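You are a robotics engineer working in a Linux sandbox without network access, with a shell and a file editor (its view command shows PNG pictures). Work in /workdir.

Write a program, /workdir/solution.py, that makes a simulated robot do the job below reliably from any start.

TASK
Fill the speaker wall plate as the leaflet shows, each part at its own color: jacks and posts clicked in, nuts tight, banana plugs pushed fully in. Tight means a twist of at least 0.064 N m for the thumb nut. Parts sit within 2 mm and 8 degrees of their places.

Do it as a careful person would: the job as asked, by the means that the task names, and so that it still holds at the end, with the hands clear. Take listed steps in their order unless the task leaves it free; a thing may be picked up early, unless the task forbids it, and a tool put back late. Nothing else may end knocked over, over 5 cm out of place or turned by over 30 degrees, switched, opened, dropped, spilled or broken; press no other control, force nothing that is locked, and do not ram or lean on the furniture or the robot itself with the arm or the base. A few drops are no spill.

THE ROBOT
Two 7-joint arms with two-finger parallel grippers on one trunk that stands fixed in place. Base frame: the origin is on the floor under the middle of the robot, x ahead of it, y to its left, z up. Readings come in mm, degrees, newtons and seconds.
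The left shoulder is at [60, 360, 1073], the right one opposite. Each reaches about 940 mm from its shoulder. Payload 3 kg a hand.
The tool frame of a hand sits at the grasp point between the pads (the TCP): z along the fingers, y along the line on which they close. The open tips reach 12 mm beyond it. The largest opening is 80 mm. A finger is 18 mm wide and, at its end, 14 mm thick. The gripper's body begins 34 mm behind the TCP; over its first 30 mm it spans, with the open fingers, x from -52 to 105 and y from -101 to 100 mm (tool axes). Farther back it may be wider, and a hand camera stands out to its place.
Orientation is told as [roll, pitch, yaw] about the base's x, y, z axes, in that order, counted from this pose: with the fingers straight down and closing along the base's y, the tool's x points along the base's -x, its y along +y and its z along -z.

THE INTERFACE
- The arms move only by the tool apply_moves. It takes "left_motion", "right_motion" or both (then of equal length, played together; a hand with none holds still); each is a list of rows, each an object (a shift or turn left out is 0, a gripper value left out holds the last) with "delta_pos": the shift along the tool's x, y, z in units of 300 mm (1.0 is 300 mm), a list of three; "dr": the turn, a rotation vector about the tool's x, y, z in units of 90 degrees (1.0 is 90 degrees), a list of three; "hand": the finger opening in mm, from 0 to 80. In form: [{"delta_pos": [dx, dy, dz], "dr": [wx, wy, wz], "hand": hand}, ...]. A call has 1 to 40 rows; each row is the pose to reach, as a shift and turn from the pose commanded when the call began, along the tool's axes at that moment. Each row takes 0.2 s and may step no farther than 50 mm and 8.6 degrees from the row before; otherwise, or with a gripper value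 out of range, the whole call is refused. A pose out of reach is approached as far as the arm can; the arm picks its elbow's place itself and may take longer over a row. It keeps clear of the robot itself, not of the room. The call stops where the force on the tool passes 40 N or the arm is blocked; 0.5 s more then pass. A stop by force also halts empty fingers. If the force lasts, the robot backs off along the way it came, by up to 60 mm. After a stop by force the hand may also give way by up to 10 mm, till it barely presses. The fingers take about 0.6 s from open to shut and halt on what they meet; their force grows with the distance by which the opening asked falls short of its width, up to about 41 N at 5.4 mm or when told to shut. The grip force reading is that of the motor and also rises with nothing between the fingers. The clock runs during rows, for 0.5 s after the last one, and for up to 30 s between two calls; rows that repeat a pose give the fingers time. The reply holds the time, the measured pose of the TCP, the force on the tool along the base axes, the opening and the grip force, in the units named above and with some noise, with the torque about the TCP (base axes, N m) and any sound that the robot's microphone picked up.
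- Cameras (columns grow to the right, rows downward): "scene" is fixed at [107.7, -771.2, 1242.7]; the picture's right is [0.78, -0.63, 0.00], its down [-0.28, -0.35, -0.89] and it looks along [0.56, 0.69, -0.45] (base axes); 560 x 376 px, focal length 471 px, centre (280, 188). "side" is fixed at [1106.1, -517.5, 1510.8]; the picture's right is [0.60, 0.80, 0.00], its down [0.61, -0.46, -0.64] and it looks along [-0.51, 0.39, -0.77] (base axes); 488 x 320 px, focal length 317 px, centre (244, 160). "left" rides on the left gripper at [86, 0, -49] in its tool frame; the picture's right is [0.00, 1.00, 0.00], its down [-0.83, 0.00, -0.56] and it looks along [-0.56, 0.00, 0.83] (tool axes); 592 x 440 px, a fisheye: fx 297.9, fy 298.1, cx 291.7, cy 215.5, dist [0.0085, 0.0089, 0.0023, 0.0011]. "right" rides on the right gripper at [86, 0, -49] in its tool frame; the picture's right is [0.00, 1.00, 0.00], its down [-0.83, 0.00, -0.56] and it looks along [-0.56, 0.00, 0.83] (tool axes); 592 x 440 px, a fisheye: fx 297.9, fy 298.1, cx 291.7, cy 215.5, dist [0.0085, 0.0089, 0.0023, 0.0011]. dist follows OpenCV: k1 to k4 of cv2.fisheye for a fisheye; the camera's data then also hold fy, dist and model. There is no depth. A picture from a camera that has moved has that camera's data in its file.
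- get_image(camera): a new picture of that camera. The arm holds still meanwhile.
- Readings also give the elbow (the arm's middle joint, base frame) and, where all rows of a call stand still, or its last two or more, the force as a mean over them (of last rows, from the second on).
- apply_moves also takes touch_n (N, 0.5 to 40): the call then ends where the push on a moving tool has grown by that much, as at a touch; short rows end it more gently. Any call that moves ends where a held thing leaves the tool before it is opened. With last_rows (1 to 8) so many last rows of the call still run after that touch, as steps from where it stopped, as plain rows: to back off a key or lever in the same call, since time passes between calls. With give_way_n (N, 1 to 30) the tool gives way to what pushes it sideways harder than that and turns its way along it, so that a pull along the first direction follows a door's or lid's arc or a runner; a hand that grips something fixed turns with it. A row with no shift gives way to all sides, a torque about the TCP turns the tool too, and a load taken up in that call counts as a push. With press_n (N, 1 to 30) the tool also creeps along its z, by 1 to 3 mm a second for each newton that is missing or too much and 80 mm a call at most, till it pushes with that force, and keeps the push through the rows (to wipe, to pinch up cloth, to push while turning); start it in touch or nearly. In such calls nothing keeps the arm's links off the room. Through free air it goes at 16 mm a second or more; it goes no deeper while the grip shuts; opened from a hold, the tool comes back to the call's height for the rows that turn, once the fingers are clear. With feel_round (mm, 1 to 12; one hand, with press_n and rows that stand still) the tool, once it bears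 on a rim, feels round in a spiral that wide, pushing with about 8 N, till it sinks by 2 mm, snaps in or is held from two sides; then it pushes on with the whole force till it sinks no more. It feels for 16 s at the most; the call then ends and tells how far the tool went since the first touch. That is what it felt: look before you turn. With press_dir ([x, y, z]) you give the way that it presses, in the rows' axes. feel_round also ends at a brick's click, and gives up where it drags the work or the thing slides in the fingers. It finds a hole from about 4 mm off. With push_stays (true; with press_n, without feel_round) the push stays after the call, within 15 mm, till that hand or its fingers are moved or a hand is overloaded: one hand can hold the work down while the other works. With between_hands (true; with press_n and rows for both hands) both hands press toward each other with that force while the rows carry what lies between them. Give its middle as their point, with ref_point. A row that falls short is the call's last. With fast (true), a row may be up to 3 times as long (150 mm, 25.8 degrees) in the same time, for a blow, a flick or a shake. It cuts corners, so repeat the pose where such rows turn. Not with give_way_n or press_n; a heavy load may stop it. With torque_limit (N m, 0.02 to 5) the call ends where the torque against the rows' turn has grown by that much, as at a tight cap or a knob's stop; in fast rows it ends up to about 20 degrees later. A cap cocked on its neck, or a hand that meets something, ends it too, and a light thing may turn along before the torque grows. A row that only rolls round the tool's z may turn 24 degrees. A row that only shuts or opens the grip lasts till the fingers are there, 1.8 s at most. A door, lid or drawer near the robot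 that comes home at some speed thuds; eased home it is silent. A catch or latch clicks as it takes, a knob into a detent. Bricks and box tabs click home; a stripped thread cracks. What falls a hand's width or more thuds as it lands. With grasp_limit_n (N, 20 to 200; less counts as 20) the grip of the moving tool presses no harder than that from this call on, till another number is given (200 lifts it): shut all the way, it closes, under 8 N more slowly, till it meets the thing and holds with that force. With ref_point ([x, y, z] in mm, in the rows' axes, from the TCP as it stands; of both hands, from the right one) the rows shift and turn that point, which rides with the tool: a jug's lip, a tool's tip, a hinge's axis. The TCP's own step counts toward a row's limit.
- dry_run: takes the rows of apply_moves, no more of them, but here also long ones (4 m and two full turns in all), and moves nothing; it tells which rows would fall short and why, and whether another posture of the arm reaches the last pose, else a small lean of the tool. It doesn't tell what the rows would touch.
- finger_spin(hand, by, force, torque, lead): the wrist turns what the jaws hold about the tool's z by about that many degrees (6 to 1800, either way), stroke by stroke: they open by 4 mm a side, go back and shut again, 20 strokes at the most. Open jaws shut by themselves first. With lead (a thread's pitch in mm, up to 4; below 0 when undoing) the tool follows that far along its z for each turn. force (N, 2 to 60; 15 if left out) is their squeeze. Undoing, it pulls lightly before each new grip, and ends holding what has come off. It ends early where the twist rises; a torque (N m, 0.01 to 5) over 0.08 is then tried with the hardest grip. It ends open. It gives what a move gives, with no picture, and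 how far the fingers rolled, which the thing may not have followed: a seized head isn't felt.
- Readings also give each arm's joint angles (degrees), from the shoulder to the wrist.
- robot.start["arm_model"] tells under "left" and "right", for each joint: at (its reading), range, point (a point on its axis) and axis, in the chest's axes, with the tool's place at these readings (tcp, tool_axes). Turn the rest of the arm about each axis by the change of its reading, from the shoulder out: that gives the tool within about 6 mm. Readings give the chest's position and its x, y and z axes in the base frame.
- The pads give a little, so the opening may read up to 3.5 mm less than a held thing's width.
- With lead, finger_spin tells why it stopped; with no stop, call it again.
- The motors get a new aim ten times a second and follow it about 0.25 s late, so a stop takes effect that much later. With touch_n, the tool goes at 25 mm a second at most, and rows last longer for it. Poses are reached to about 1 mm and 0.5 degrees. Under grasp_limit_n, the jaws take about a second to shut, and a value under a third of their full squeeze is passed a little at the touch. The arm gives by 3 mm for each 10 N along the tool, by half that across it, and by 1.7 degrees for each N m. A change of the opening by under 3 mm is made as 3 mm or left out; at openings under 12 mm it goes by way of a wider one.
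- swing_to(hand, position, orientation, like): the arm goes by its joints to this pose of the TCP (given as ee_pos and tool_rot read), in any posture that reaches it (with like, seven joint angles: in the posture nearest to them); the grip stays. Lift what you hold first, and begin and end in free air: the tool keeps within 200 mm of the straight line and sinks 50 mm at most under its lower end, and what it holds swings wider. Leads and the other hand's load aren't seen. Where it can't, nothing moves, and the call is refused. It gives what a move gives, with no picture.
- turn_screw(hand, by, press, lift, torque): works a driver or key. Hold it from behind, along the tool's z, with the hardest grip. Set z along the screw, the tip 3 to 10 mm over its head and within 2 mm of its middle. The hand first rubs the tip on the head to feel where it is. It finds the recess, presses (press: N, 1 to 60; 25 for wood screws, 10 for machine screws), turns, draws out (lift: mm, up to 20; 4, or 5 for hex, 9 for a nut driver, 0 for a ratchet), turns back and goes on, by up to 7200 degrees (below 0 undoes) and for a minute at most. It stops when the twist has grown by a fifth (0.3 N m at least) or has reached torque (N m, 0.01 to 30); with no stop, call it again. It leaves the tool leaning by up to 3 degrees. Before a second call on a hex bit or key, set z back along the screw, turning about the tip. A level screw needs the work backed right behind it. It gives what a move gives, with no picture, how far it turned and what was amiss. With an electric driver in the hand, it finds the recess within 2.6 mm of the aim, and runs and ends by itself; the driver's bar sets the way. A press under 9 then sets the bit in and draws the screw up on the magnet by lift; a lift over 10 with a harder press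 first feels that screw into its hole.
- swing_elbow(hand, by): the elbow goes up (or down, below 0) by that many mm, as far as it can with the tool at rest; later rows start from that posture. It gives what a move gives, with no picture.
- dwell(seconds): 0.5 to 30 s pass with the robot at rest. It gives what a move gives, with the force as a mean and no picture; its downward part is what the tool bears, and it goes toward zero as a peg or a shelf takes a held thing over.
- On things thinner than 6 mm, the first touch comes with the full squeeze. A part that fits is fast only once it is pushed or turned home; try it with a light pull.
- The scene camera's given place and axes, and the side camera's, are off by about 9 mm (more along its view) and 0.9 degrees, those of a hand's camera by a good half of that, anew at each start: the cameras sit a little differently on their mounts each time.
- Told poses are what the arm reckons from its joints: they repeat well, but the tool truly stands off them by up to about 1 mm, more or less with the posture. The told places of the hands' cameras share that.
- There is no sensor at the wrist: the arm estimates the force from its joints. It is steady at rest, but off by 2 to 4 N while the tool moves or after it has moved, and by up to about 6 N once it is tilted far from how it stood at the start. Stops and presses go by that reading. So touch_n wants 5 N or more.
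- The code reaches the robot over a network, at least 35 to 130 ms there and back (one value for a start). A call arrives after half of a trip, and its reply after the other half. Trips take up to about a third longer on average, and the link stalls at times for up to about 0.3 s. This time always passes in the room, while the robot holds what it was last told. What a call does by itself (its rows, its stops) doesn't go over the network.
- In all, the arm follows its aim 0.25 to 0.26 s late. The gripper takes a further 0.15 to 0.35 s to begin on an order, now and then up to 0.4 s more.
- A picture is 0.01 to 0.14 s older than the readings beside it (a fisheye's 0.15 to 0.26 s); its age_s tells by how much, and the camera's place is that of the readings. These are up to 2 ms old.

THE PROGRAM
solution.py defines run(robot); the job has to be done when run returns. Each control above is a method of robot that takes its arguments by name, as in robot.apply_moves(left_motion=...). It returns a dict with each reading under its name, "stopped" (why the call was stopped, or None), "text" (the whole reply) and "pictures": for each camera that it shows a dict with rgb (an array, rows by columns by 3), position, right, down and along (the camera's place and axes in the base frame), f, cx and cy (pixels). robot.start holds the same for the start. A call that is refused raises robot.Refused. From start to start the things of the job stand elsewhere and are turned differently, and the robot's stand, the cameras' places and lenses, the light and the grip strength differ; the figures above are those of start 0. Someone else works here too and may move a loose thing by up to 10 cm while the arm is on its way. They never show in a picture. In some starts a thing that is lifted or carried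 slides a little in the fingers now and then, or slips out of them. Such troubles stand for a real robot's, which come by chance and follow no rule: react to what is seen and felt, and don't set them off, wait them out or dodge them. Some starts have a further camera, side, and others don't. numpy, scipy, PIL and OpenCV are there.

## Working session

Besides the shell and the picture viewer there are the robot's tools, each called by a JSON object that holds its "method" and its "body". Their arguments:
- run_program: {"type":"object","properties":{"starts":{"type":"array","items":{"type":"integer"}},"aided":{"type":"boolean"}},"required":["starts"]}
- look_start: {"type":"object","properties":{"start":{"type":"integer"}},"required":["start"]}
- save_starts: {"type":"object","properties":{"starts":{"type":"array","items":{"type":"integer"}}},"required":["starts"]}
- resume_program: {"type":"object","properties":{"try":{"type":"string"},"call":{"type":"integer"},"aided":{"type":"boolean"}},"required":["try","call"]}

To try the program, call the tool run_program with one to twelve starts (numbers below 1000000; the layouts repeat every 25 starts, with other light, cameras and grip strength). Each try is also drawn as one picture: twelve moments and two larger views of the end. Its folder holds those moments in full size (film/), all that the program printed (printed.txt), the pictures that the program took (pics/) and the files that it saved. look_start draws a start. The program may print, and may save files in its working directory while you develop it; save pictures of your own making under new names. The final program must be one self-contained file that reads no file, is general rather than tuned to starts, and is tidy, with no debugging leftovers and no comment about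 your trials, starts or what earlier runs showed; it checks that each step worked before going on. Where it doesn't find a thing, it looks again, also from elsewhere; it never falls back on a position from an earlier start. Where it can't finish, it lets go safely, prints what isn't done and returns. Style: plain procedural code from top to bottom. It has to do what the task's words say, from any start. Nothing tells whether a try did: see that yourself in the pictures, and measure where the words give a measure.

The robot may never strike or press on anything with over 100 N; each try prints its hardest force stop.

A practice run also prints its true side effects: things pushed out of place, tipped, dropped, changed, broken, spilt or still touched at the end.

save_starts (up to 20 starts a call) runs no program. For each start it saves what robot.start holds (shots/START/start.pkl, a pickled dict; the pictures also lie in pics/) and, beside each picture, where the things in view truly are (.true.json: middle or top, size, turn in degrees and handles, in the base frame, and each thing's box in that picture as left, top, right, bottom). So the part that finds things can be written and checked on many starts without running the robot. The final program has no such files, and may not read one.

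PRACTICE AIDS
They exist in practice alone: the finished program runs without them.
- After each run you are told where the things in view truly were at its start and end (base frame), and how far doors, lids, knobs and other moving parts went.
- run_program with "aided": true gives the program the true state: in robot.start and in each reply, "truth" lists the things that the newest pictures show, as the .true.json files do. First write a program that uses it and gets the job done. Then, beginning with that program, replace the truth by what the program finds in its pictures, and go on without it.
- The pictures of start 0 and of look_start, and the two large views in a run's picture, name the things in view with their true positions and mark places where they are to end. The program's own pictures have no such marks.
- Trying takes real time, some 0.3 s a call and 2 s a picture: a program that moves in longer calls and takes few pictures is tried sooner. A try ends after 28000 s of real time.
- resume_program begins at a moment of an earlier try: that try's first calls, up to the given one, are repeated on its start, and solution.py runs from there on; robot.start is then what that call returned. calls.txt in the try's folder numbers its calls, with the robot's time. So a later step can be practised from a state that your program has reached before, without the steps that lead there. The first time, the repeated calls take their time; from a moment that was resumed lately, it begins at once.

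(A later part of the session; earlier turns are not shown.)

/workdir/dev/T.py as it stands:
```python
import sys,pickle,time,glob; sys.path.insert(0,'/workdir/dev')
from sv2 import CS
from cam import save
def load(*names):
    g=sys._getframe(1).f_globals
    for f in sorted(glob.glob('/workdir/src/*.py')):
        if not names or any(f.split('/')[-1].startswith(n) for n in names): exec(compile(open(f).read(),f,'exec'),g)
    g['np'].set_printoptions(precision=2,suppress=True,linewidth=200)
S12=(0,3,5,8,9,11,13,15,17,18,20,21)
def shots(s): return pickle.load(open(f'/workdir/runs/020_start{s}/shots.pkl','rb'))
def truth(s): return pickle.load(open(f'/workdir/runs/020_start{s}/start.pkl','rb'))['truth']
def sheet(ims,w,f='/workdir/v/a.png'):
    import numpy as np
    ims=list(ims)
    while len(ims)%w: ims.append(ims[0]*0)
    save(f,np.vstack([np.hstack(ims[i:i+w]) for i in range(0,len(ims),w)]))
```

```bash
cd /workdir; cat dev/z6.py; ls runs/045_start204 | head -20; ls runs/045_start204/film; for s in 204 217 221 213 208 200 202 203 207 209 211 215; do echo == $s; grep -c SETBACK runs/045_start$s/log.txt; grep -h "pressed to\|colours" runs/045_start$s/log.txt | cut -d' ' -f3- | tr '\n' ';'; echo; grep -h " twist [-0-9]" runs/045_start$s/log.txt | grep -v option | awk '{printf "%s ", $4}'; echo; tail -1 runs/045_start$s/log.txt; done
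```

```text
from V import *
import os
def top(v,kit,z):
    g=level_grid(kit.p+z*Z,62,90,0.55,kit.R)[::-1,::-1]
    return sample(v.rgb,project(v,g))
ims=[]
for run in sys.argv[1:]:
    D=f'/workdir/runs/{run}'
    vs=sorted(int(f[1:5]) for f in os.listdir(D) if f[0]=='v' and f.endswith('pkl'))
    ss=sorted(int(f[1:5]) for f in os.listdir(D) if f[0]=='s' and f.endswith('pkl') and f[1].isdigit())
    job=pickle.load(open(f'{D}/s{ss[-1]:04d}.pkl','rb'))
    L=open(D+'/log.txt').read().split('\n')
    k_nut=next(int(l.split()[0]) for l in L if 'held nut' in l and 'tilt 4' not in l[-60:-30])
    k_plug=next(int(l.split()[0]) for l in L if 'top of plug' in l)
    ims+=[top(getview(f'{D}/v{k:04d}.pkl'),job.kit,z) for k,z in ((vs[0],44.5),(k_nut,52),(vs[-1],60))]
sheet(ims,3)
calls.txt
film
film.png
log.txt
pics
printed.txt
s0000.pkl
s0053.pkl
s0065.pkl
s0076.pkl
s0087.pkl
s0098.pkl
s0109.pkl
s0120.pkl
s0129.pkl
s0140.pkl
s0151.pkl
s0154.pkl
s0189.pkl
s0195.pkl
00_0s.png
01_47s.png
02_88s.png
03_187s.png
04_294s.png
05_489s.png
06_679s.png
07_939s.png
08_1160s.png
09_1429s.png
10_1670s.png
11_1963s.png
== 204
4
colours (6, 7, 5) [3, 2, 3, 2];pressed to 0.4;pressed to -0.2;pressed to 0.9;pressed to 0.2;pressed to 0.6;pressed to 0.5;pressed to 0.2;pressed to -0.9;pressed to -0.8;pressed to -0.4;pressed to -0.5;
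0.06 0.01 0.06 0.21 0.08 0.09 0.03 0.06 0.12 0.15 0.03 0.10 0.01 0.06 0.02 0.07 0.13 
1072 t1963/3318 END []
== 217
3
colours (6, 7, 5) [3, 2, 3, 2];pressed to -1.2;pressed to 0.6;pressed to -0.8;pressed to 0.1;pressed to 0.4;pressed to -0.2;pressed to 0.1;pressed to -0.4;pressed to -1.1;pressed to -0.8;pressed to -0.8;
0.03 0.06 0.05 0.01 0.00 0.06 0.10 0.09 -0.11 -0.01 0.02 0.02 0.14 0.10 -0.03 0.13 0.05 0.03 0.08 0.12 
945 t1561/2643 END []
== 221
1
colours (6, 7, 5) [3, 2, 3, 2];pressed to -1.4;pressed to 0.1;pressed to -0.7;pressed to 0.2;pressed to -0.1;pressed to -0.6;pressed to -0.7;pressed to -1.2;pressed to -0.9;pressed to -0.5;pressed to -0.8;
0.09 0.01 0.07 0.09 0.06 0.05 0.10 0.07 0.07 0.12 -0.03 0.15 0.08 0.01 0.02 0.08 0.00 0.16 
929 t1527/2538 END []
== 213
9
colours (6, 7, 5) [3, 2, 3, 2];pressed to -0.6;pressed to -0.5;pressed to 0.7;pressed to -0.2;pressed to -0.3;pressed to -0.4;pressed to -0.2;pressed to -1.1;pressed to -1.2;pressed to -0.9;pressed to -1.3;
0.05 0.15 0.08 0.08 0.08 0.02 0.10 0.08 0.07 0.18 0.09 0.08 -0.01 0.08 
1154 t2136/3738 END []
== 208
2
colours (6, 7, 5) [3, 2, 3, 2];pressed to 0.8;pressed to -0.1;pressed to -0.5;pressed to 0.6;pressed to 0.5;pressed to 1.0;pressed to 1.0;pressed to -0.5;pressed to -1.1;pressed to -0.8;pressed to -1.1;
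0.07 -0.04 0.04 0.03 0.01 0.04 0.09 0.11 0.07 0.07 0.09 -0.01 0.19 0.05 0.06 0.00 0.03 0.06 0.16 0.01 0.02 0.02 -0.01 0.00 0.07 0.09 0.12 
1072 t1748/2949 END []
== 200
4
colours (6, 7, 5) [3, 2, 3, 2];pressed to 0.6;pressed to -0.7;pressed to -0.7;pressed to -0.1;pressed to -0.4;pressed to -0.3;pressed to 0.9;pressed to -1.2;pressed to -1.1;pressed to -1.1;pressed to -1.9;
0.17 0.06 0.10 0.11 0.00 0.13 0.03 0.09 0.06 0.03 0.13 
1086 t1854/3220 END []
== 202
0
colours (6, 7, 5) [3, 2, 3, 2];pressed to -0.4;pressed to -1.2;pressed to 1.0;pressed to -0.0;pressed to -0.6;pressed to -0.1;pressed to -0.2;pressed to -1.0;pressed to -0.7;pressed to -1.3;pressed to -1.3;
0.13 0.09 0.00 0.09 0.16 0.07 0.10 0.05 -0.01 0.10 
791 t1304/2271 END []
== 203
0
colours (6, 7, 5) [3, 2, 3, 2];pressed to -0.1;pressed to -0.3;pressed to 1.0;pressed to -0.3;pressed to 0.1;pressed to 0.6;pressed to 0.0;pressed to -1.0;pressed to -0.7;pressed to -0.7;pressed to -1.0;
0.17 0.22 0.05 0.12 0.18 
784 t1390/2529 END []
== 207
2
colours (6, 7, 5) [3, 2, 3, 2];pressed to -0.9;pressed to 0.5;pressed to -0.4;pressed to -0.1;pressed to -0.5;pressed to -0.5;pressed to -0.6;pressed to -1.3;pressed to -1.4;pressed to -1.2;pressed to -1.0;
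-0.02 0.05 0.08 0.05 0.06 0.13 0.01 -0.02 0.05 0.01 0.03 0.23 0.04 0.08 0.12 0.02 0.02 0.02 0.08 0.11 
897 t1457/2460 END []
== 209
0
colours (6, 7, 5) [3, 2, 3, 2];pressed to -0.2;pressed to -0.2;pressed to 0.8;pressed to -0.3;pressed to 0.1;pressed to 0.2;pressed to -0.2;pressed to -0.7;pressed to -1.2;pressed to -0.7;pressed to -1.0;
0.12 0.01 0.13 0.11 0.25 0.12 
830 t1484/2561 END []
== 211
4
colours (6, 7, 5) [3, 2, 3, 2];pressed to -0.8;pressed to -0.2;pressed to 0.7;pressed to 0.2;pressed to -0.2;pressed to -0.2;pressed to -0.2;pressed to -0.9;pressed to -0.6;pressed to -1.0;pressed to -1.1;
0.02 0.15 -0.06 0.14 0.02 0.10 0.06 0.10 0.09 0.10 
923 t1623/2720 END []
== 215
1
colours (6, 7, 5) [3, 2, 3, 2];pressed to 0.5;pressed to -0.5;pressed to 0.3;pressed to -0.6;pressed to -0.5;pressed to -0.4;pressed to -0.1;pressed to -1.2;pressed to -1.4;pressed to -0.8;pressed to -0.6;
0.14 0.08 0.09 0.09 0.09 0.08 -0.04 0.06 0.15 0.07 0.07 0.14 
859 t1496/2445 END []
```

```bash
cd /workdir/dev && cat V.py | head -40; python3 z6.py 045_start204 045_start217 045_start221 045_start213 045_start208 045_start200 && cp ../v/a.png ../v/m1.png 2>/dev/null || ls v; python3 z6.py 045_start202 045_start203 045_start207 045_start209 045_start211 045_start215 && cp ../v/a.png ../v/m2.png
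```

```text
from T import *
load()
def note(*a): pass
def unflat(d): 
    p=part_at(d['kind'],d['colour'],d['p'],d['R']); vars(p).update({k:v for k,v in d.items()}); return p
def getview(f):
    d=pickle.load(open(f,'rb')); v=tint(view_of(d['picture'],d['correction']),d['light'])
    arms=[Record(**a) for a in d['arms']]
    for a in arms: a.held=unflat(a.held) if a.held else None
    v.arm=next(a for a in arms if a.name==d['arm']); v.arms=arms; v.arm.light=d['light']
    v.screens=[hand_body(a) for a in arms if a is v.arm or not a.parked]; v.d=d
    v.fitted=[unflat(p) for p in d['fitted']]; v.loose=[unflat(p) for p in d['loose']]
    v.kit=body(FIXTURES,*d['kit']) if d['kit'] else None
    return v
def show(v,things,c=None,half=60,k=4,found=True,cols=((255,255,0),(0,255,255),(255,0,255))):
    c=project(v,things[0].p if c is None else c); o=np.round(c-half).astype(int)
    im=cv2.warpAffine(v.rgb,np.array([[k,0,-k*o[0]+(k-1)/2],[0,k,-k*o[1]+(k-1)/2]],float),(2*half*k,2*half*k),flags=cv2.INTER_CUBIC)
    for t,col in zip(things,cols):
        loc,_=outline(t,v.eye,0.8); P=loc@t.R.T+t.p; s=in_sight(v,P,[t])
        for u in (project(v,P[s])-o)*k+(k-1)/2: cv2.circle(im,tuple(int(round(x)) for x in u),1,col,-1)
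    return im
```

View /workdir/v/m1.png

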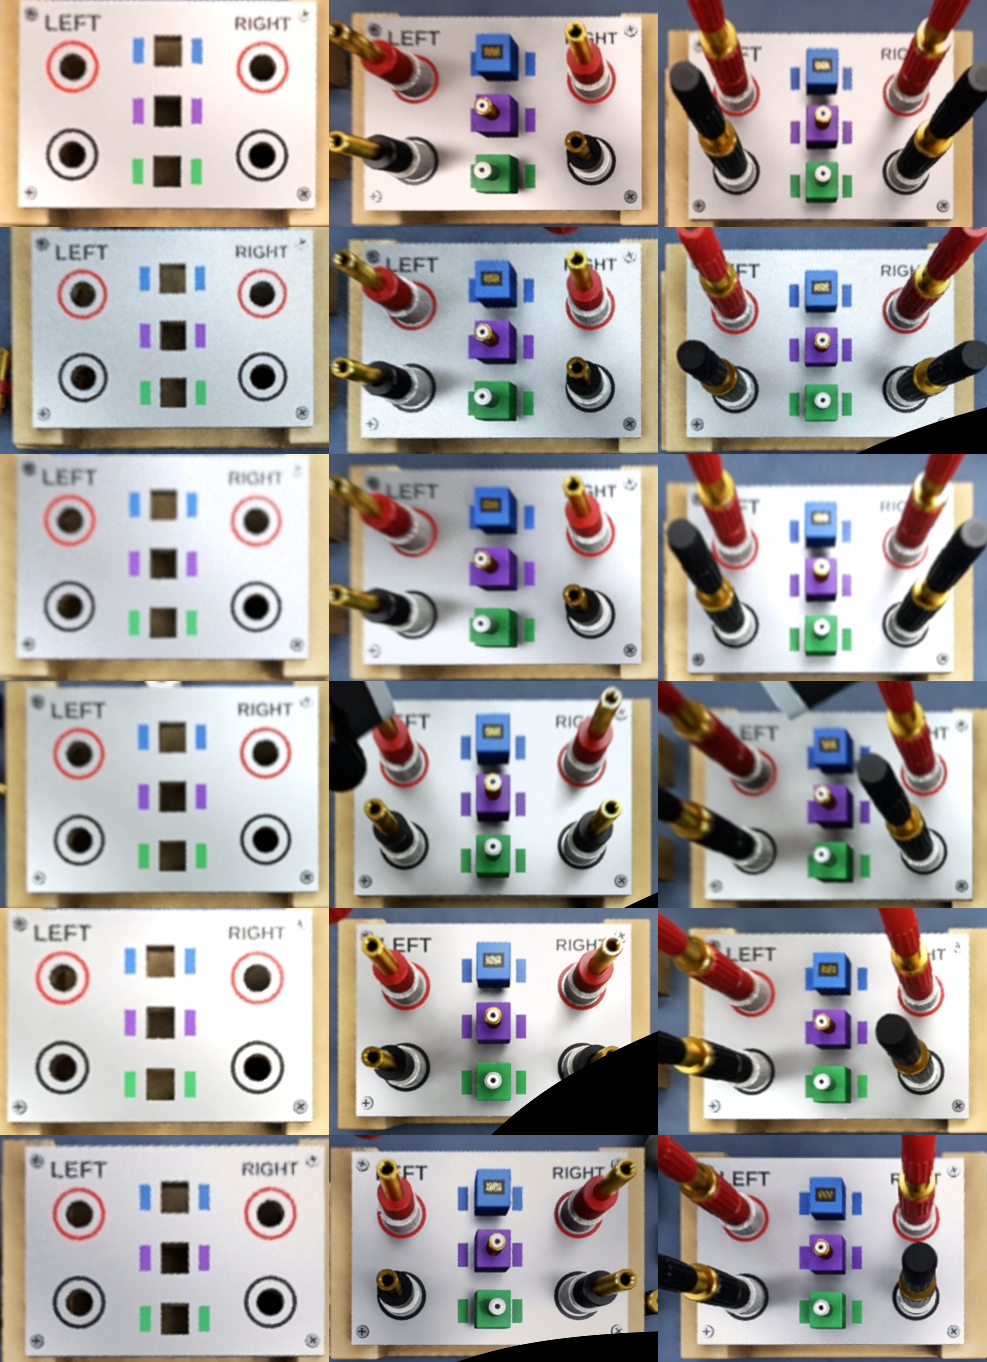

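View /workdir/v/m2.png

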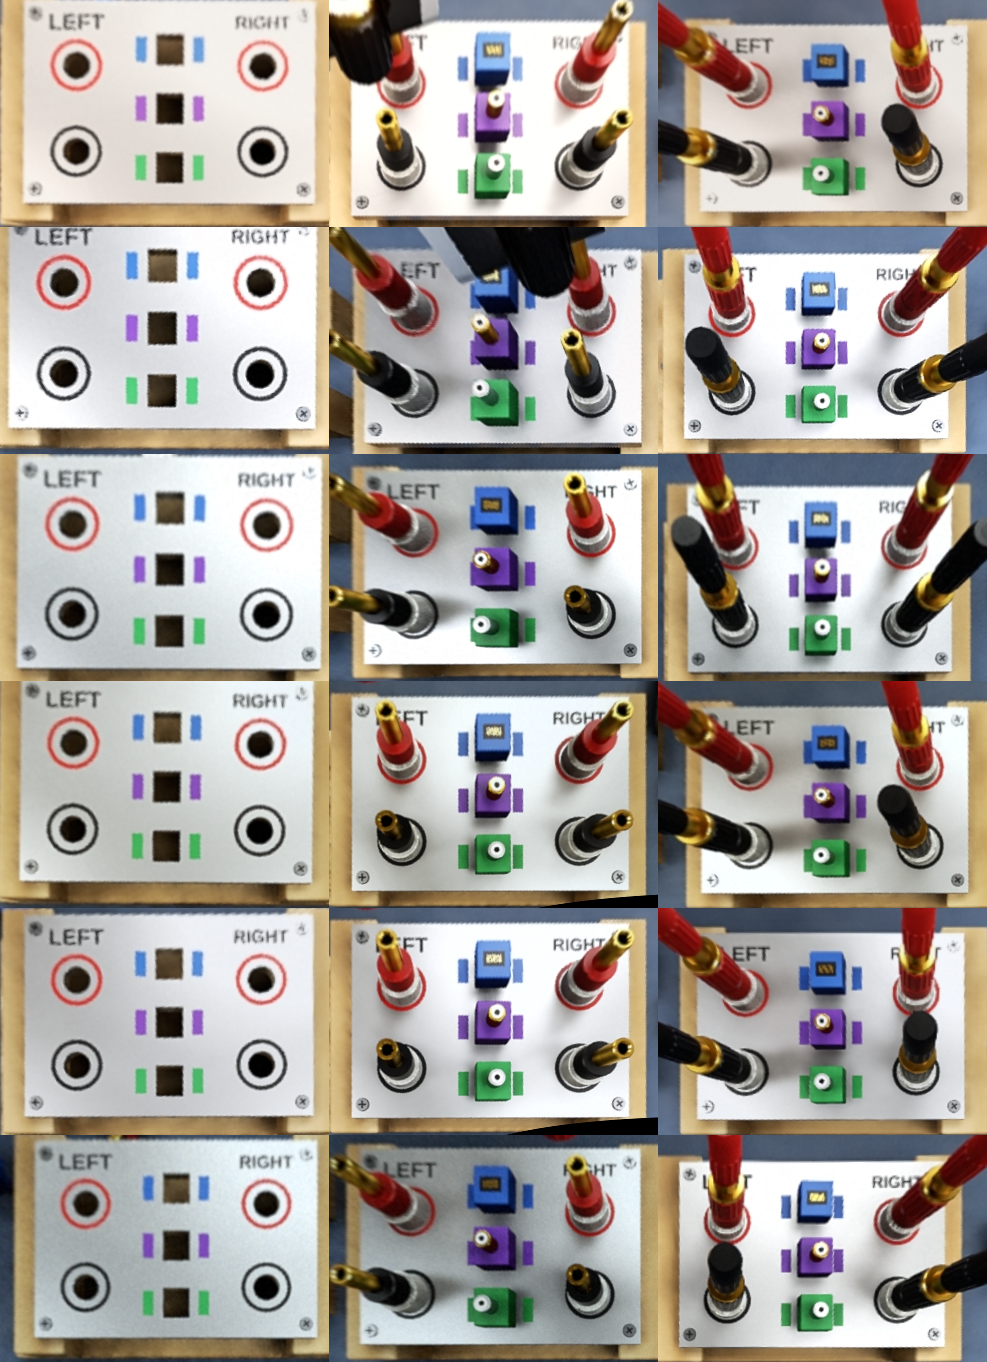

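```bash
cd /workdir/runs && for s in 204 215 211 213; do echo "=== $s"; grep -v "  mv\|STEP\|marks\|fits\|survey\|rubbed\|sight\|calibr" 045_start$s/log.txt | grep -B4 -A2 SETBACK | cut -c1-190; done
```

```text
=== 204
128 t248/602 pressed to -0.2
131 t263/634 option left blue jack anyhow move [808.   1. 767.] lean 16 twist -12 open 38/25 cost 55.4 room 1
135 t269/649 again blue jack [128.2  94.8  10.3] tilt 84 head 53 share 0.91 match 0.54 
136 t269/661 option left blue jack anyhow move [808.   2. 767.] lean 16 twist -12 open 38/25 cost 54.3 room 1
140 t282/672 SETBACK the fingers closed to 8 mm on a jack of 25 mm
141 t284/674 swung right [-29. -31.   7. 160.   5.  51. -26.] [ 380. -490. 1001.]
142 t284/697 option left blue jack anyhow move [814.  -1. 767.] lean 16 twist -2 open 40/26 cost 58.6 room 8
146 t297/708 again blue jack [122.8  84.6  10.3] tilt 85 head 47 share 0.87 match 0.30 
147 t297/717 option left blue jack anyhow move [803.  -7. 767.] lean 16 twist -18 open 38/25 cost 53.5 room 1
154 t312/732 SETBACK the jack is no longer between the fingers
191 t386/895 option left blue jack anyhow move [797.  -5. 767.] lean 16 twist 7 open 30/18 cost 41.0 room 34
195 t392/914 SETBACK the jack is not where it was
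231 t464/1049 swung left [-29. -31.   7. 160.   5.  51. -26.] [ 380.  490. 1000.]
233 t470/1055 option left blue jack anyhow move [791.  79. 755.] lean 0 twist 14 open 27/15 cost 44.2 room 29
--
466 t862/1659 again red post [-128.1   88.2    8.5] tilt 90 head 32 share 0.81 match 0.59 | true off [-0.1  0.   0.3] tilt 90 yaw 30.0
467 t862/1659 option right red post foot hand over [556.  -3. 756.] lean 8 twist -4 open 29/17 cost 11.0 room 232
476 t882/1691 held post match 0.31 shift [-0.19 -0.18  0.33] turn [-0.   -0.54 -0.01] tilt 49 | true off [-0.4 -0.2  0.1] tilt 49 yaw 90.0
483 t896/1721 handed [ -2.  27.  31. 123.  73.  32. -40.]
486 t900/1729 SETBACK the post is no longer between the fingers
487 t905/1734 swung right [-29. -31.   8. 160.   5.  51. -26.] [ 380. -490. 1000.]
523 t973/1852 swung left [-29. -31.   7. 160.   5.  51. -26.] [ 380.  490. 1000.]
=== 215
145 t261/626 pressed to -0.5
148 t269/638 option left blue jack anyhow move [801.  99. 762.] lean 16 twist -55 open 38/26 cost 41.4 room 26
152 t274/650 again blue jack [ 60.7 137.9  10.3] tilt 84 head -161 share 0.89 match 0.54 
153 t274/656 option left blue jack anyhow move [802. 100. 767.] lean 16 twist -55 open 38/25 cost 44.3 room 28
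157 t285/664 SETBACK the fingers closed to 8 mm on a jack of 25 mm
158 t287/666 swung right [-29. -31.   7. 160.   5.  51. -26.] [ 380. -490. 1001.]
159 t287/674 option left blue jack anyhow move [801. 100. 757.] lean 16 twist -65 open 41/28 cost 46.2 room 22
=== 211
127 t235/580 pressed to -0.2
129 t236/606 option right blue jack anyhow move [ 729. -130.  755.] lean 0 twist 3 open 40/28 cost 49.2 room 14
133 t252/616 again blue jack [ 94.1 111.7  10.4] tilt 84 head 50 share 0.86 match 0.41 
134 t252/634 option right blue jack anyhow move [ 724. -134.  766.] lean 8 twist 23 open 32/19 cost 46.8 room 6
138 t266/642 SETBACK the fingers closed to 0 mm on a jack of 19 mm
139 t266/665 option right blue jack anyhow move [ 722. -136.  766.] lean 8 twist 23 open 32/19 cost 48.3 room 8
143 t278/674 again blue jack [ 98.8 118.3  10.2] tilt 81 head 40 share 0.84 match 0.44 
--
155 t303/708 option left blue jack foot hand over [475. -58. 755.] lean 0 twist 75 open 31/15 cost 13.9 room 230
159 t308/718 again blue jack [-151.7  186.8   10.2] tilt 80 head 26 share 0.87 match 0.49 
160 t308/719 option left blue jack foot hand over [475. -58. 755.] lean 0 twist 71 open 30/14 cost 12.8 room 236
169 t327/752 held jack match 0.50 shift [-1.01  3.09  1.79] turn [ 0.02 -0.36 -0.05] tilt 40 
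173 t333/763 SETBACK the right hand met something 3 mm before its aim
178 t343/783 held jack match 0.50 shift [-0.26 -1.14 -0.32] turn [0.05 0.4  0.  ] tilt 39 
182 t349/792 SETBACK the right hand met something 3 mm before its aim
189 t364/815 option left blue jack foot hand over [475.  12. 755.] lean 0 twist 11 open 33/16 cost 12.9 room 233
193 t366/823 again blue jack [-154.   246.    10.2] tilt 81 head -25 share 0.89 match 0.40 
--
596 t1068/1964 lowered 12.8 [ 0.61 -0.15  0.  ]
598 t1080/1994 felt 3.7 [-1.78 -0.04  0.  ]
617 t1108/2028 top of nut 3.1
648 t1183/2127 twist -0.06 0 20 [ 0.87 -0.26  0.  ] [ 0.01 -0.02 -0.  ] ['pop']
648 t1183/2127 SETBACK a post was heard to come loose
666 t1212/2164 top of nut 0.4
681 t1238/2195 twist 0.14 0 20 [ 0.42 -0.4   0.  ] [ 0.11 -0.36 -0.  ] []
=== 213
82 t153/422 top of jack 4.9
84 t157/428 pressed to -0.6
87 t166/440 option right blue jack anyhow move [562.  49. 755.] lean 0 twist 46 open 31/19 cost 36.0 room 20
91 t171/456 again white bushing [-48.4  33.4  50.7] tilt 0 head 0 share 0.65 match 0.32 
91 t171/456 SETBACK the jack is not where it was
93 t185/476 option left purple jack anyhow move [718. 162. 758.] lean 24 twist -53 open 46/34 cost 42.9 room 4
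97 t191/489 again purple jack [231.4 255.2  10.1] tilt 86 head -152 share 0.87 match 0.51 
--
189 t337/785 swung right [-29. -31.   8. 160.   5.  51. -26.] [ 380. -490. 1001.]
200 t381/894 swung left [-29. -31.   7. 160.   5.  51. -26.] [ 380.  490. 1001.]
201 t381/896 option right blue jack anyhow move [562.  50. 755.] lean 0 twist 47 open 31/19 cost 35.6 room 22
205 t386/914 again white bushing [-48.2  33.5  50.7] tilt 0 head -0 share 0.65 match 0.29 
205 t386/914 SETBACK the jack is not where it was
210 t401/933 swung left [-29. -31.   7. 160.   4.  51. -26.] [ 380.  490. 1000.]
235 t430/990 swung right [-29. -31.   8. 160.   5.  51. -26.] [ 381. -490. 1001.]
246 t442/1067 option right blue jack anyhow move [562.  50. 755.] lean 0 twist 47 open 31/18 cost 36.7 room 22
250 t473/1080 again white bushing [-47.7  33.6  50.7] tilt 0 head -0 share 0.63 match 0.36 
250 t473/1080 SETBACK the jack is not where it was
278 t514/1146 swung right [-30. -32.   8. 160.   6.  51. -26.] [ 380. -490. 1001.]
290 t554/1216 swung right [-30. -32.   8. 160.   5.  51. -26.] [ 380. -490. 1001.]
--
346 t661/1382 pressed to 0.7
349 t670/1394 option left white bushing top fit [613. 106. 761.] lean 0 twist 10 open 33/21 cost 0.4 room 23
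353 t676/1403 again white bushing [125.4 196.7   6.3] tilt 0 head 0 share 0.88 match 0.71 | true off [-0.4 -0.1 -1. ] tilt 0 yaw -13.0
354 t676/1404 option left white bushing top fit [612. 106. 761.] lean 0 twist 10 open 33/21 cost 0.3 room 23
358 t683/1410 SETBACK the fingers closed to 0 mm on a bushing of 21 mm
360 t689/1419 option right white bushing top fit [399. -15. 761.] lean 0 twist -46 open 33/21 cost 0.8 room 220
364 t694/1427 again white bushing [-88.4  75.    6.3] tilt 0 head -0 share 0.87 match 0.49 | true off [ 0.9 -0.1 -0.9] tilt 0 yaw 138.0
--
387 t727/1469 top of bushing -0.2
387 t727/1469 pressed to -0.2
389 t728/1472 option left white bushing top fit [612. 106. 761.] lean 0 twist 25 open 33/21 cost 0.6 room 26
393 t733/1487 again white bushing [130.4 270.7   6.3] tilt 0 head -0 share 0.91 match 0.80 | true off [ 0.4  1.  -1. ] tilt 0 yaw -13.0
393 t733/1487 SETBACK the bushing is not where it was
394 t733/1494 option left white bushing top fit [618. 180. 761.] lean 0 twist 18 open 33/21 cost 0.6 room 41
398 t743/1503 again white bushing [130.3 271.3   6.3] tilt 0 head -0 share 0.88 match 0.66 | true off [ 0.5  0.3 -0.9] tilt 0 yaw -13.0
--
523 t934/1800 lowered 1.6 [-0.12  0.47  0.  ]
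527 t939/1871 option left black post anyhow move [435. 172. 756.] lean 8 twist 27 open 54/42 cost 50.4 room 178
531 t974/1880 again black post [-54.1 261.6   8.6] tilt 90 head 123 share 0.85 match 0.61 | true off [ 0.1  1.  -0.3] tilt 90 yaw 124.0
532 t974/1890 option left black post anyhow move [434. 172. 756.] lean 8 twist 28 open 54/42 cost 50.0 room 178
536 t987/1899 SETBACK the fingers closed to 19 mm on a post of 42 mm
538 t1021/1962 option right black post anyhow move [434. 172. 756.] lean 8 twist 130 open 54/42 cost 53.4 room 125
542 t1028/1973 again black post [-47.6 259.3   8.4] tilt 90 head 153 share 0.90 match 0.39 | true off [-1.1  0.5 -0.1] tilt 90 yaw -114.0
543 t1028/1974 option right black post foot hand over [440. 169. 755.] lean 0 twist 99 open 24/17 cost 21.7 room 129
546 t1035/1979 SETBACK the right hand met something 17 mm before its aim
547 t1035/1982 option right black post foot hand over [440. 169. 755.] lean 0 twist 99 open 24/17 cost 34.1 room 129
551 t1040/1989 again black post [-57.8 263.9   7. ] tilt 94 head -26 share 0.88 match 0.37 | true off [ 8.2 -3.7  1.3] tilt 90 yaw -114.0
--
594 t1134/2128 swung left [-29. -31.   8. 160.   5.  51. -26.] [ 380.  490. 1001.]
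596 t1167/2190 option left red post anyhow move [505. 188. 755.] lean 0 twist 20 open 43/31 cost 61.8 room 130
600 t1171/2197 again red post [ 25.7 281.    8.8] tilt 90 head 48 share 0.89 match 0.61 | true off [-0.3 -0.1 -0.5] tilt 90 yaw 49.0
601 t1171/2208 option left red post anyhow move [512. 191. 756.] lean 8 twist 9 open 49/42 cost 57.3 room 135
604 t1182/2212 SETBACK the left hand met something 5 mm before its aim
605 t1182/2261 option left black post anyhow move [518. 146. 756.] lean 8 twist 23 open 48/44 cost 57.7 room 118
609 t1213/2269 again black post [ 29.1 236.1   8.6] tilt 90 head -115 share 0.74 match 0.57 | true off [ 0.   0.6 -0.3] tilt 90 yaw -115.0
--
657 t1314/2422 swung right [-29. -31.   8. 160.   5.  51. -26.] [ 380. -490. 1001.]
658 t1314/2436 option left red post anyhow move [509. 188. 756.] lean 8 twist 18 open 43/31 cost 56.6 room 118
662 t1326/2444 again red post [ 26.  280.9   8.6] tilt 90 head 48 share 0.90 match 0.63 | true off [-0.6 -0.  -0.3] tilt 90 yaw 49.0
663 t1326/2451 option left red post anyhow move [509. 188. 756.] lean 8 twist 18 open 43/31 cost 56.6 room 117
667 t1337/2457 SETBACK the fingers closed to 23 mm on a post of 31 mm
669 t1352/2481 option right red post anyhow move [509. 188. 756.] lean 8 twist 129 open 43/31 cost 60.3 room 72
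673 t1360/2492 again red post [ 30.9 283.4   9.2] tilt 87 head -143 share 0.89 match 0.44 | true off [-6.8 -4.8 -1. ] tilt 90 yaw 35.0
```

```bash
cd /workdir/runs && for s in 200 217 208 207 221; do echo "=== $s"; grep -v "  mv\|STEP\|marks\|fits\|survey\|rubbed\|sight\|calibr" 045_start$s/log.txt | grep -B4 -A2 SETBACK | cut -c1-190; done
```

```text
=== 200
87 t168/453 option left purple jack top move [801.  87. 775.] lean 8 twist 21 open 30/18 cost 27.5 room 125
91 t173/463 again purple jack [ 63.2 278.9  17.4] tilt 1 head -1 share 0.71 match 0.64 
92 t173/464 option left purple jack top move [801.  88. 775.] lean 8 twist 20 open 30/18 cost 27.5 room 127
105 t200/502 option right purple jack top fit [ 597. -172.  777.] lean 0 twist -59 open 30/18 cost 1.6 room 223
109 t204/517 SETBACK the jack is not where it was
110 t204/522 option right green jack anyhow move [859.   0. 758.] lean 40 twist 185 open 30/18 cost 49.7 room 42
115 t221/539 again green jack [133.2 196.7  10.3] tilt 85 head 29 share 0.80 match 0.52 
--
344 t572/1194 pressed to 0.9
347 t579/1202 option left red post anyhow move [651. -56. 755.] lean 0 twist -45 open 56/44 cost 33.5 room 173
351 t584/1212 again red post [-85.7 134.7   8.5] tilt 90 head -170 share 0.86 match 0.62 | true off [ 0.4 -1.5 -0.4] tilt 90 yaw -170.0
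352 t584/1214 option left red post anyhow move [651. -55. 755.] lean 0 twist -45 open 56/44 cost 32.8 room 173
357 t593/1224 SETBACK the post is no longer between the fingers
393 t634/1326 option right red post anyhow move [651. -57. 755.] lean 0 twist 72 open 56/44 cost 34.3 room 173
397 t654/1333 again red post [-85.9 131.9   8.7] tilt 90 head -171 share 0.86 match 0.76 | true off [ 0.6  1.2 -0.6] tilt 90 yaw 80.0
--
553 t956/1828 option left black post anyhow move [758.  22. 755.] lean 0 twist 22 open 56/44 cost 47.5 room 134
563 t976/1853 option left black post foot hand over [607. -89. 757.] lean 8 twist 72 open 29/17 cost 12.7 room 216
567 t981/1862 again black post [-128.2  102.1    8.5] tilt 90 head 30 share 0.63 match 0.59 | true off [ 0.1 -0.5 -0.4] tilt 90 yaw 29.0
568 t981/1863 option left black post foot hand over [607. -89. 757.] lean 8 twist 72 open 29/17 cost 12.0 room 217
575 t992/1876 SETBACK the post is no longer between the fingers
612 t1054/1979 option left black post foot hand over [577. -69. 755.] lean 0 twist 72 open 29/17 cost 11.9 room 249
616 t1061/1989 again black post [-159.6  120.5    8.6] tilt 90 head 34 share 0.59 match 0.54 | true off [-0.6 -0.1 -0.5] tilt 90 yaw 123.0
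617 t1061/1990 option left black post foot hand over [577. -69. 755.] lean 0 twist 74 open 29/17 cost 11.5 room 248
626 t1080/2020 held post match 0.35 shift [ 0.04 -0.37  1.83] turn [-0.   -1.39  0.01] tilt 44 | true off [0.7 1.  0.3] tilt 45 yaw 23.0
633 t1094/2042 handed [  0.  33.  28. 114.  57.  30. -27.]
636 t1098/2050 SETBACK the post is no longer between the fingers
637 t1103/2055 swung left [-30. -31.   8. 160.   5.  51. -26.] [ 380.  490. 1001.]
675 t1171/2163 option left black post anyhow move [ 641. -119.  757.] lean 8 twist 17 open 56/44 cost 33.3 room 226
=== 217
356 t586/1205 lowered 1.6 [ 0.62 -0.42  0.  ]
361 t593/1227 option left red post anyhow move [571.  43. 756.] lean 8 twist -65 open 56/44 cost 39.8 room 104
365 t601/1236 again red post [-16.2 126.2   8.6] tilt 90 head 169 share 0.86 match 0.59 | true off [ 0.6 -0.5 -0.1] tilt 90 yaw 170.0
366 t601/1240 option left red post anyhow move [569.  41. 755.] lean 0 twist -59 open 57/45 cost 39.8 room 105
370 t611/1248 SETBACK the fingers closed to 0 mm on a post of 45 mm
371 t611/1255 option left red post anyhow move [572.  48. 756.] lean 8 twist -72 open 56/44 cost 40.3 room 99
375 t617/1263 again red post [-85.7 126.1   8.1] tilt 90 head 169 share 0.91 match 0.53 | true off [1.2 0.5 0.4] tilt 90 yaw 79.0
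375 t617/1263 SETBACK the post is not where it was
377 t623/1269 option right red post foot hand over [502.  36. 756.] lean 8 twist 129 open 24/17 cost 21.8 room 149
381 t630/1280 again red post [-85.  126.7   8.5] tilt 90 head 169 share 0.92 match 0.59 | true off [ 0.4 -0.1  0. ] tilt 90 yaw 79.0
--
409 t686/1372 swung right [-29. -31.   8. 160.   5.  51. -26.] [ 380. -490. 1001.]
410 t686/1379 option left red post anyhow move [626. 210. 756.] lean 8 twist -18 open 36/23 cost 47.1 room 131
414 t693/1388 again red post [ 22.9 298.2   8.5] tilt 90 head 49 share 0.90 match 0.66 | true off [ 0.5 -0.8  0. ] tilt 90 yaw 49.0
415 t693/1390 option left red post anyhow move [625. 211. 756.] lean 8 twist -17 open 36/23 cost 45.9 room 132
422 t706/1406 SETBACK the post is no longer between the fingers
458 t763/1500 swung left [-29. -31.   8. 160.   5.  51. -26.] [ 380.  490. 1000.]
459 t763/1500 option right red post foot hand over [459.  15. 756.] lean 8 twist -0 open 29/17 cost 12.4 room 226
=== 208
341 t562/1169 swung left [-29. -31.   8. 160.   5.  51. -26.] [ 380.  490. 1001.]
343 t568/1178 option left red post anyhow move [411.  49. 757.] lean 16 twist -34 open 56/44 cost 34.9 room 162
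347 t573/1188 again red post [-75.7 140.6   8.7] tilt 90 head 18 share 0.86 match 0.44 | true off [ 0.3 -1.2 -0.4] tilt 90 yaw 19.0
348 t573/1189 option left red post anyhow move [411.  50. 756.] lean 8 twist -32 open 56/44 cost 34.1 room 159
355 t586/1207 SETBACK the post is no longer between the fingers
378 t617/1255 swung right [-29. -31.   7. 160.   5.  51. -26.] [ 380. -490. 1001.]
393 t654/1324 swung left [-29. -31.   7. 160.   5.  51. -26.] [ 380.  490. 1001.]
--
446 t754/1498 option right red post foot hand over [ 370. -240.  755.] lean 0 twist 9 open 29/17 cost 10.5 room 108
450 t758/1505 again red post [-116.2 -150.2    8.8] tilt 90 head 31 share 0.75 match 0.54 | true off [ 1.4  1.5 -0.5] tilt 90 yaw 29.0
451 t758/1505 option right red post foot hand over [ 369. -241.  755.] lean 0 twist 9 open 29/17 cost 10.2 room 108
460 t777/1535 held post match 0.43 shift [-0.08  0.5   3.71] turn [ 0.   -0.17 -0.02] tilt 45 | true off [ 0.3 -0.9  3.9] tilt 45 yaw 89.0
465 t783/1545 SETBACK the fingers closed to 17 mm on a post of 8 mm
470 t794/1564 held post match 0.35 shift [-0.13 -0.03 -1.83] turn [-0.    1.   -0.02] tilt 46 | true off [-0.2  0.   2.2] tilt 45 yaw 90.0
477 t807/1589 handed [-42.  49.  79. 153.  40. -10. -19.]
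=== 207
354 t559/1163 swung right [-29. -31.   8. 160.   5.  51. -26.] [ 380. -490. 1000.]
356 t568/1176 option right red post anyhow move [558. 127. 756.] lean 8 twist -39 open 56/44 cost 47.7 room 119
360 t574/1186 again red post [ 16.9 267.1   7.8] tilt 88 head -66 share 0.92 match 0.69 | true off [-0.   0.8  0.4] tilt 90 yaw -66.0
361 t574/1193 option right red post anyhow move [554. 126. 755.] lean 0 twist -41 open 56/44 cost 48.7 room 127
366 t584/1201 SETBACK the post is no longer between the fingers
403 t647/1305 swung left [-29. -31.   8. 160.   5.  51. -26.] [ 380.  490. 1001.]
405 t657/1322 option left red post anyhow move [562. 120. 755.] lean 0 twist 13 open 31/19 cost 49.6 room 125
--
592 t972/1789 twist 0.01 0 20 [0.24 0.06 0.  ] [-0.  0.  0.] []
598 t982/1800 twist -0.02 8 20 [0.44 0.56 0.  ] [ 0.01 -0.02 -0.  ] []
605 t992/1814 twist 0.05 16 20 [0.52 0.08 0.  ] [ 0.14 -0.14 -0.  ] []
613 t1003/1827 twist 0.01 24 20 [-0.12 -0.08  0.  ] [-0.11  0.08  0.  ] []
616 t1010/1836 SETBACK a post was heard to come loose
622 t1023/1850 top of nut -0.6
632 t1040/1876 twist 0.03 0 20 [-0.08 -0.35  0.  ] [0.03 0.03 0.  ] []
=== 221
466 t790/1502 held post match 0.58 shift [-0.26  0.74 -0.23] turn [-0.04 -0.56 -0.  ] tilt 1 | true off [-0.2 -0.8 -0.3] tilt 0 yaw -78.0
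468 t795/1511 lowered 1.4 [-0.07  0.04  0.  ]
473 t806/1525 swung left [-29. -31.   7. 160.   5.  51. -26.] [ 380.  490. 1001.]
474 t806/1528 option right black nut top fit [ 506. -213.  760.] lean 0 twist -3 open 29/17 cost 0.4 room 163
478 t812/1535 SETBACK the nut is not where it was
479 t812/1537 option right red nut top fit [ 512. -296.  760.] lean 0 twist -8 open 30/18 cost 0.6 room 136
483 t816/1544 again red nut [-124.4 -206.8    0.1] tilt 1 head -0 share 0.74 match 0.74 | true off [ 0.3 -0.1 -1.6] tilt 0 yaw 81.0
```

```bash
cd /workdir && cat > dev/st5.py <<'EOF'
import glob,re,collections
rows=[]
for f in sorted(glob.glob('/workdir/runs/0[34][0-9]_start*/log.txt')):
    run=f.split('/')[-2]
    if run[:3] not in('039','040','042','045'): continue
    L=[l for l in open(f).read().split('\n') if '  mv' not in l]
    for i,l in enumerate(L):
        if ' option ' in l and 'again' in L[i-1]:
            m=re.search(r'option (\w+) (\w+) (\w+) (anyhow|top|foot) ([a-z ]+) \[(.*)\] lean (\d+) twist (\S+) open (\d+)/(\d+) cost (\S+) room (\S+)',l)
            out='ok'
            for k in L[i+1:]:
                if 'SETBACK' in k: out=k.split('SETBACK')[1]; break
                if ' option ' in k or 'lowered' in k or 'survey' in k: break
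            rows.append((run,l.split()[0],m.group(3),m.group(4),float(m.group(6).split()[2]),int(m.group(7)),int(m.group(9)),int(m.group(10)),float(m.group(11)),out))
print('JACK anyhow')
c=collections.defaultdict(lambda:[0,0])
for r in rows:
    if r[2]=='jack' and r[3]=='anyhow':
        key=('hi' if r[4]>=764 else 'mid' if r[4]>=759.5 else 'lo', r[7]//4*4)
        c[key][0]+=1; c[key][1]+=r[9]!='ok'
        if r[4]>=764 or r[9]!='ok': print(r)
for k in sorted(c): print(k,c[k])
print('POST anyhow')
c=collections.defaultdict(lambda:[0,0])
for r in rows:
    if r[2]=='post' and r[3]=='anyhow':
        key=(r[7]//4*4,r[5])
        c[key][0]+=1; c[key][1]+=r[9]!='ok'
for k in sorted(c): print(k,c[k])
EOF
python3 dev/st5.py; grep -v "  mv\|marks\|fits\|rubbed\|sight\|calibr" runs/045_start213/log.txt | grep -i "jack" | cut -c1-150 | sed -n 1,70p
```

```text
JACK anyhow
('039_start101', '182', 'jack', 'anyhow', 767.0, 16, 40, 27, 52.5, 'ok')
('039_start102', '90', 'jack', 'anyhow', 757.0, 16, 46, 34, 36.7, ' the fingers closed to 0 mm on a jack of 34 mm')
('039_start110', '176', 'jack', 'anyhow', 759.0, 40, 47, 35, 51.6, ' the jack is no longer between the fingers')
('039_start110', '272', 'jack', 'anyhow', 767.0, 16, 38, 25, 54.4, ' the fingers closed to 0 mm on a jack of 25 mm')
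('039_start110', '288', 'jack', 'anyhow', 767.0, 8, 40, 27, 48.0, ' the jack is no longer between the fingers')
('039_start110', '337', 'jack', 'anyhow', 767.0, 8, 30, 18, 41.0, 'ok')
('039_start114', '113', 'jack', 'anyhow', 764.0, 0, 30, 18, 43.4, 'ok')
('039_start114', '171', 'jack', 'anyhow', 765.0, 8, 30, 18, 43.5, 'ok')
('039_start124', '58', 'jack', 'anyhow', 765.0, 0, 38, 25, 45.4, 'ok')
('039_start124', '116', 'jack', 'anyhow', 765.0, 0, 31, 18, 45.1, 'ok')
('039_start124', '173', 'jack', 'anyhow', 767.0, 24, 30, 18, 47.0, ' the jack is no longer between the fingers')
('040_start126', '60', 'jack', 'anyhow', 758.0, 24, 46, 34, 43.3, ' the jack is no longer between the fingers')
('040_start126', '109', 'jack', 'anyhow', 768.0, 16, 40, 27, 53.9, 'ok')
('040_start128', '96', 'jack', 'anyhow', 766.0, 16, 38, 25, 43.7, 'ok')
('040_start131', '148', 'jack', 'anyhow', 755.0, 0, 31, 18, 33.7, ' the jack is no longer between the fingers')
('040_start144', '193', 'jack', 'anyhow', 767.0, 16, 31, 19, 49.5, 'ok')
('042_start151', '177', 'jack', 'anyhow', 767.0, 16, 40, 27, 52.2, 'ok')
('042_start154', '140', 'jack', 'anyhow', 767.0, 16, 38, 25, 49.9, ' the fingers closed to 8 mm on a jack of 25 mm')
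('042_start154', '151', 'jack', 'anyhow', 767.0, 16, 38, 25, 47.3, ' the fingers closed to 8 mm on a jack of 25 mm')
('042_start154', '161', 'jack', 'anyhow', 767.0, 16, 38, 25, 49.4, ' the fingers closed to 9 mm on a jack of 25 mm')
('042_start154', '171', 'jack', 'anyhow', 767.0, 16, 38, 25, 49.3, ' the fingers closed to 8 mm on a jack of 25 mm')
('042_start154', '184', 'jack', 'anyhow', 767.0, 16, 38, 25, 49.8, ' the fingers closed to 8 mm on a jack of 25 mm')
('042_start154', '195', 'jack', 'anyhow', 766.0, 8, 32, 19, 48.5, 'ok')
('042_start167', '128', 'jack', 'anyhow', 767.0, 16, 32, 19, 47.7, 'ok')
('042_start172', '188', 'jack', 'anyhow', 768.0, 40, 33, 20, 67.9, 'ok')
('045_start204', '136', 'jack', 'anyhow', 767.0, 16, 38, 25, 54.3, ' the fingers closed to 8 mm on a jack of 25 mm')
('045_start204', '147', 'jack', 'anyhow', 767.0, 16, 38, 25, 53.5, ' the jack is no longer between the fingers')
('045_start211', '134', 'jack', 'anyhow', 766.0, 8, 32, 19, 46.8, ' the fingers closed to 0 mm on a jack of 19 mm')
('045_start211', '144', 'jack', 'anyhow', 766.0, 8, 30, 18, 42.2, 'ok')
('045_start215', '153', 'jack', 'anyhow', 767.0, 16, 38, 25, 44.3, ' the fingers closed to 8 mm on a jack of 25 mm')
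('hi', 16) [10, 2]
('hi', 20) [1, 0]
('hi', 24) [15, 10]
('lo', 16) [13, 1]
('lo', 20) [4, 0]
('lo', 24) [7, 0]
('lo', 28) [4, 0]
('lo', 32) [25, 3]
('mid', 12) [1, 0]
('mid', 16) [5, 0]
('mid', 24) [2, 0]
('mid', 32) [4, 0]
POST anyhow
(8, 24) [2, 0]
(8, 26) [1, 0]
(8, 31) [1, 0]
(8, 40) [1, 0]
(16, 0) [13, 2]
(16, 8) [5, 1]
(16, 16) [2, 0]
(16, 20) [1, 1]
(16, 21) [1, 0]
(16, 26) [1, 1]
(16, 29) [1, 0]
(20, 8) [1, 1]
(24, 0) [4, 0]
(28, 0) [1, 1]
(28, 8) [1, 1]
(32, 0) [2, 0]
(40, 8) [4, 4]
(40, 16) [2, 2]
(44, 0) [49, 10]
(44, 8) [16, 5]
(44, 16) [13, 0]
(44, 24) [1, 1]
53 t84/337 survey green jack [ 63.3 229.9  18.1] tilt 0 head -0 share 0.67 match 0.64 
53 t84/337 survey blue jack [ 74.9 134.7  10. ] tilt 83 head -94 share 0.83 match 0.38 
53 t84/337 survey purple jack [230.4 252.8  10.2] tilt 85 head -154 share 0.64 match 0.43 
55 t117/366 option left green jack top fit [550. 139. 774.] lean 0 twist 24 open 30/18 cost 1.3 room 87
59 t122/376 again green jack [ 63.8 229.9  17.3] tilt 0 head -1 share 0.77 match 0.58 
60 t122/376 option left green jack top fit [551. 139. 773.] lean 0 twist 23 open 30/18 cost 1.2 room 86
65 t129/384 STEP goals 19 held [('jack', 'fit'), None]
68 t133/396 held jack match 0.65 shift [ 0.04 -0.4  -0.44] turn [ 0.02 -0.13  0.02] tilt 0 
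82 t153/422 top of jack 4.9
87 t166/440 option right blue jack anyhow move [562.  49. 755.] lean 0 twist 46 open 31/19 cost 36.0 room 20
91 t171/456 SETBACK the jack is not where it was
93 t185/476 option left purple jack anyhow move [718. 162. 758.] lean 24 twist -53 open 46/34 cost 42.9 room 4
97 t191/489 again purple jack [231.4 255.2  10.1] tilt 86 head -152 share 0.87 match 0.51 
98 t191/492 option left purple jack anyhow move [718. 168. 758.] lean 24 twist -51 open 46/34 cost 39.3 room 10
102 t200/501 STEP goals 18 held [('jack', 'move'), None]
119 t234/574 option right purple jack foot hand over [338.  18. 756.] lean 8 twist -22 open 32/15 cost 14.6 room 253
123 t239/588 again purple jack [-141.   113.4   10.4] tilt 81 head 27 share 0.82 match 0.47 
124 t239/589 option right purple jack foot hand over [336.  19. 755.] lean 0 twist -27 open 32/15 cost 15.9 room 263
129 t247/603 STEP goals 18 held [None, ('jack', 'hand over')]
133 t258/632 held jack match 0.57 shift [-0.81 -1.95  1.08] turn [0.   1.29 0.05] tilt 42 
140 t272/662 STEP goals 18 held [('jack', 'fit'), None]
143 t274/672 held jack match 0.67 shift [ 0.98 -0.39 -0.07] turn [0.03 0.97 0.03] tilt 1 
159 t299/710 top of jack 5.3
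199 t348/860 survey blue jack [ 74.5 135.1  10.1] tilt 85 head -94 share 0.85 match 0.39 
201 t381/896 option right blue jack anyhow move [562.  50. 755.] lean 0 twist 47 open 31/19 cost 35.6 room 22
205 t386/914 SETBACK the jack is not where it was
245 t442/1045 survey blue jack [ 74.6 135.4  10.1] tilt 82 head -94 share 0.82 match 0.46 
246 t442/1067 option right blue jack anyhow move [562.  50. 755.] lean 0 twist 47 open 31/18 cost 36.7 room 22
250 t473/1080 SETBACK the jack is not where it was
288 t526/1194 survey blue jack [ 74.5 135.3  10.3] tilt 84 head -94 share 0.88 match 0.53 
291 t554/1219 option right blue jack anyhow move [561.  50. 760.] lean 0 twist 47 open 31/19 cost 40.2 room 24
295 t560/1230 again blue jack [ 76.1 134.3  10.2] tilt 87 head -95 share 0.32 match 0.35 
296 t560/1232 option right blue jack anyhow move [563.  49. 755.] lean 0 twist 46 open 30/18 cost 61.9 room 19
300 t567/1239 STEP goals 17 held [None, ('jack', 'move')]
308 t586/1267 option left blue jack foot hand over [ 393. -293.  758.] lean 24 twist 37 open 30/14 cost 14.4 room 145
312 t593/1279 again blue jack [ -83.  -207.9   10.1] tilt 81 head -29 share 0.69 match 0.46 
313 t593/1280 option left blue jack foot hand over [ 393. -293.  755.] lean 0 twist 34 open 30/14 cost 11.7 room 136
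318 t602/1289 STEP goals 17 held [('jack', 'hand over'), None]
323 t614/1312 held jack match 0.58 shift [-0.55  1.5   0.98] turn [-0.02  1.38 -0.04] tilt 42 
330 t629/1335 STEP goals 17 held [None, ('jack', 'fit')]
334 t639/1354 held jack match 0.79 shift [ 0.82  0.18 -0.41] turn [-0.11  2.58  0.05] tilt 3 
345 t658/1378 top of jack 6.8
```

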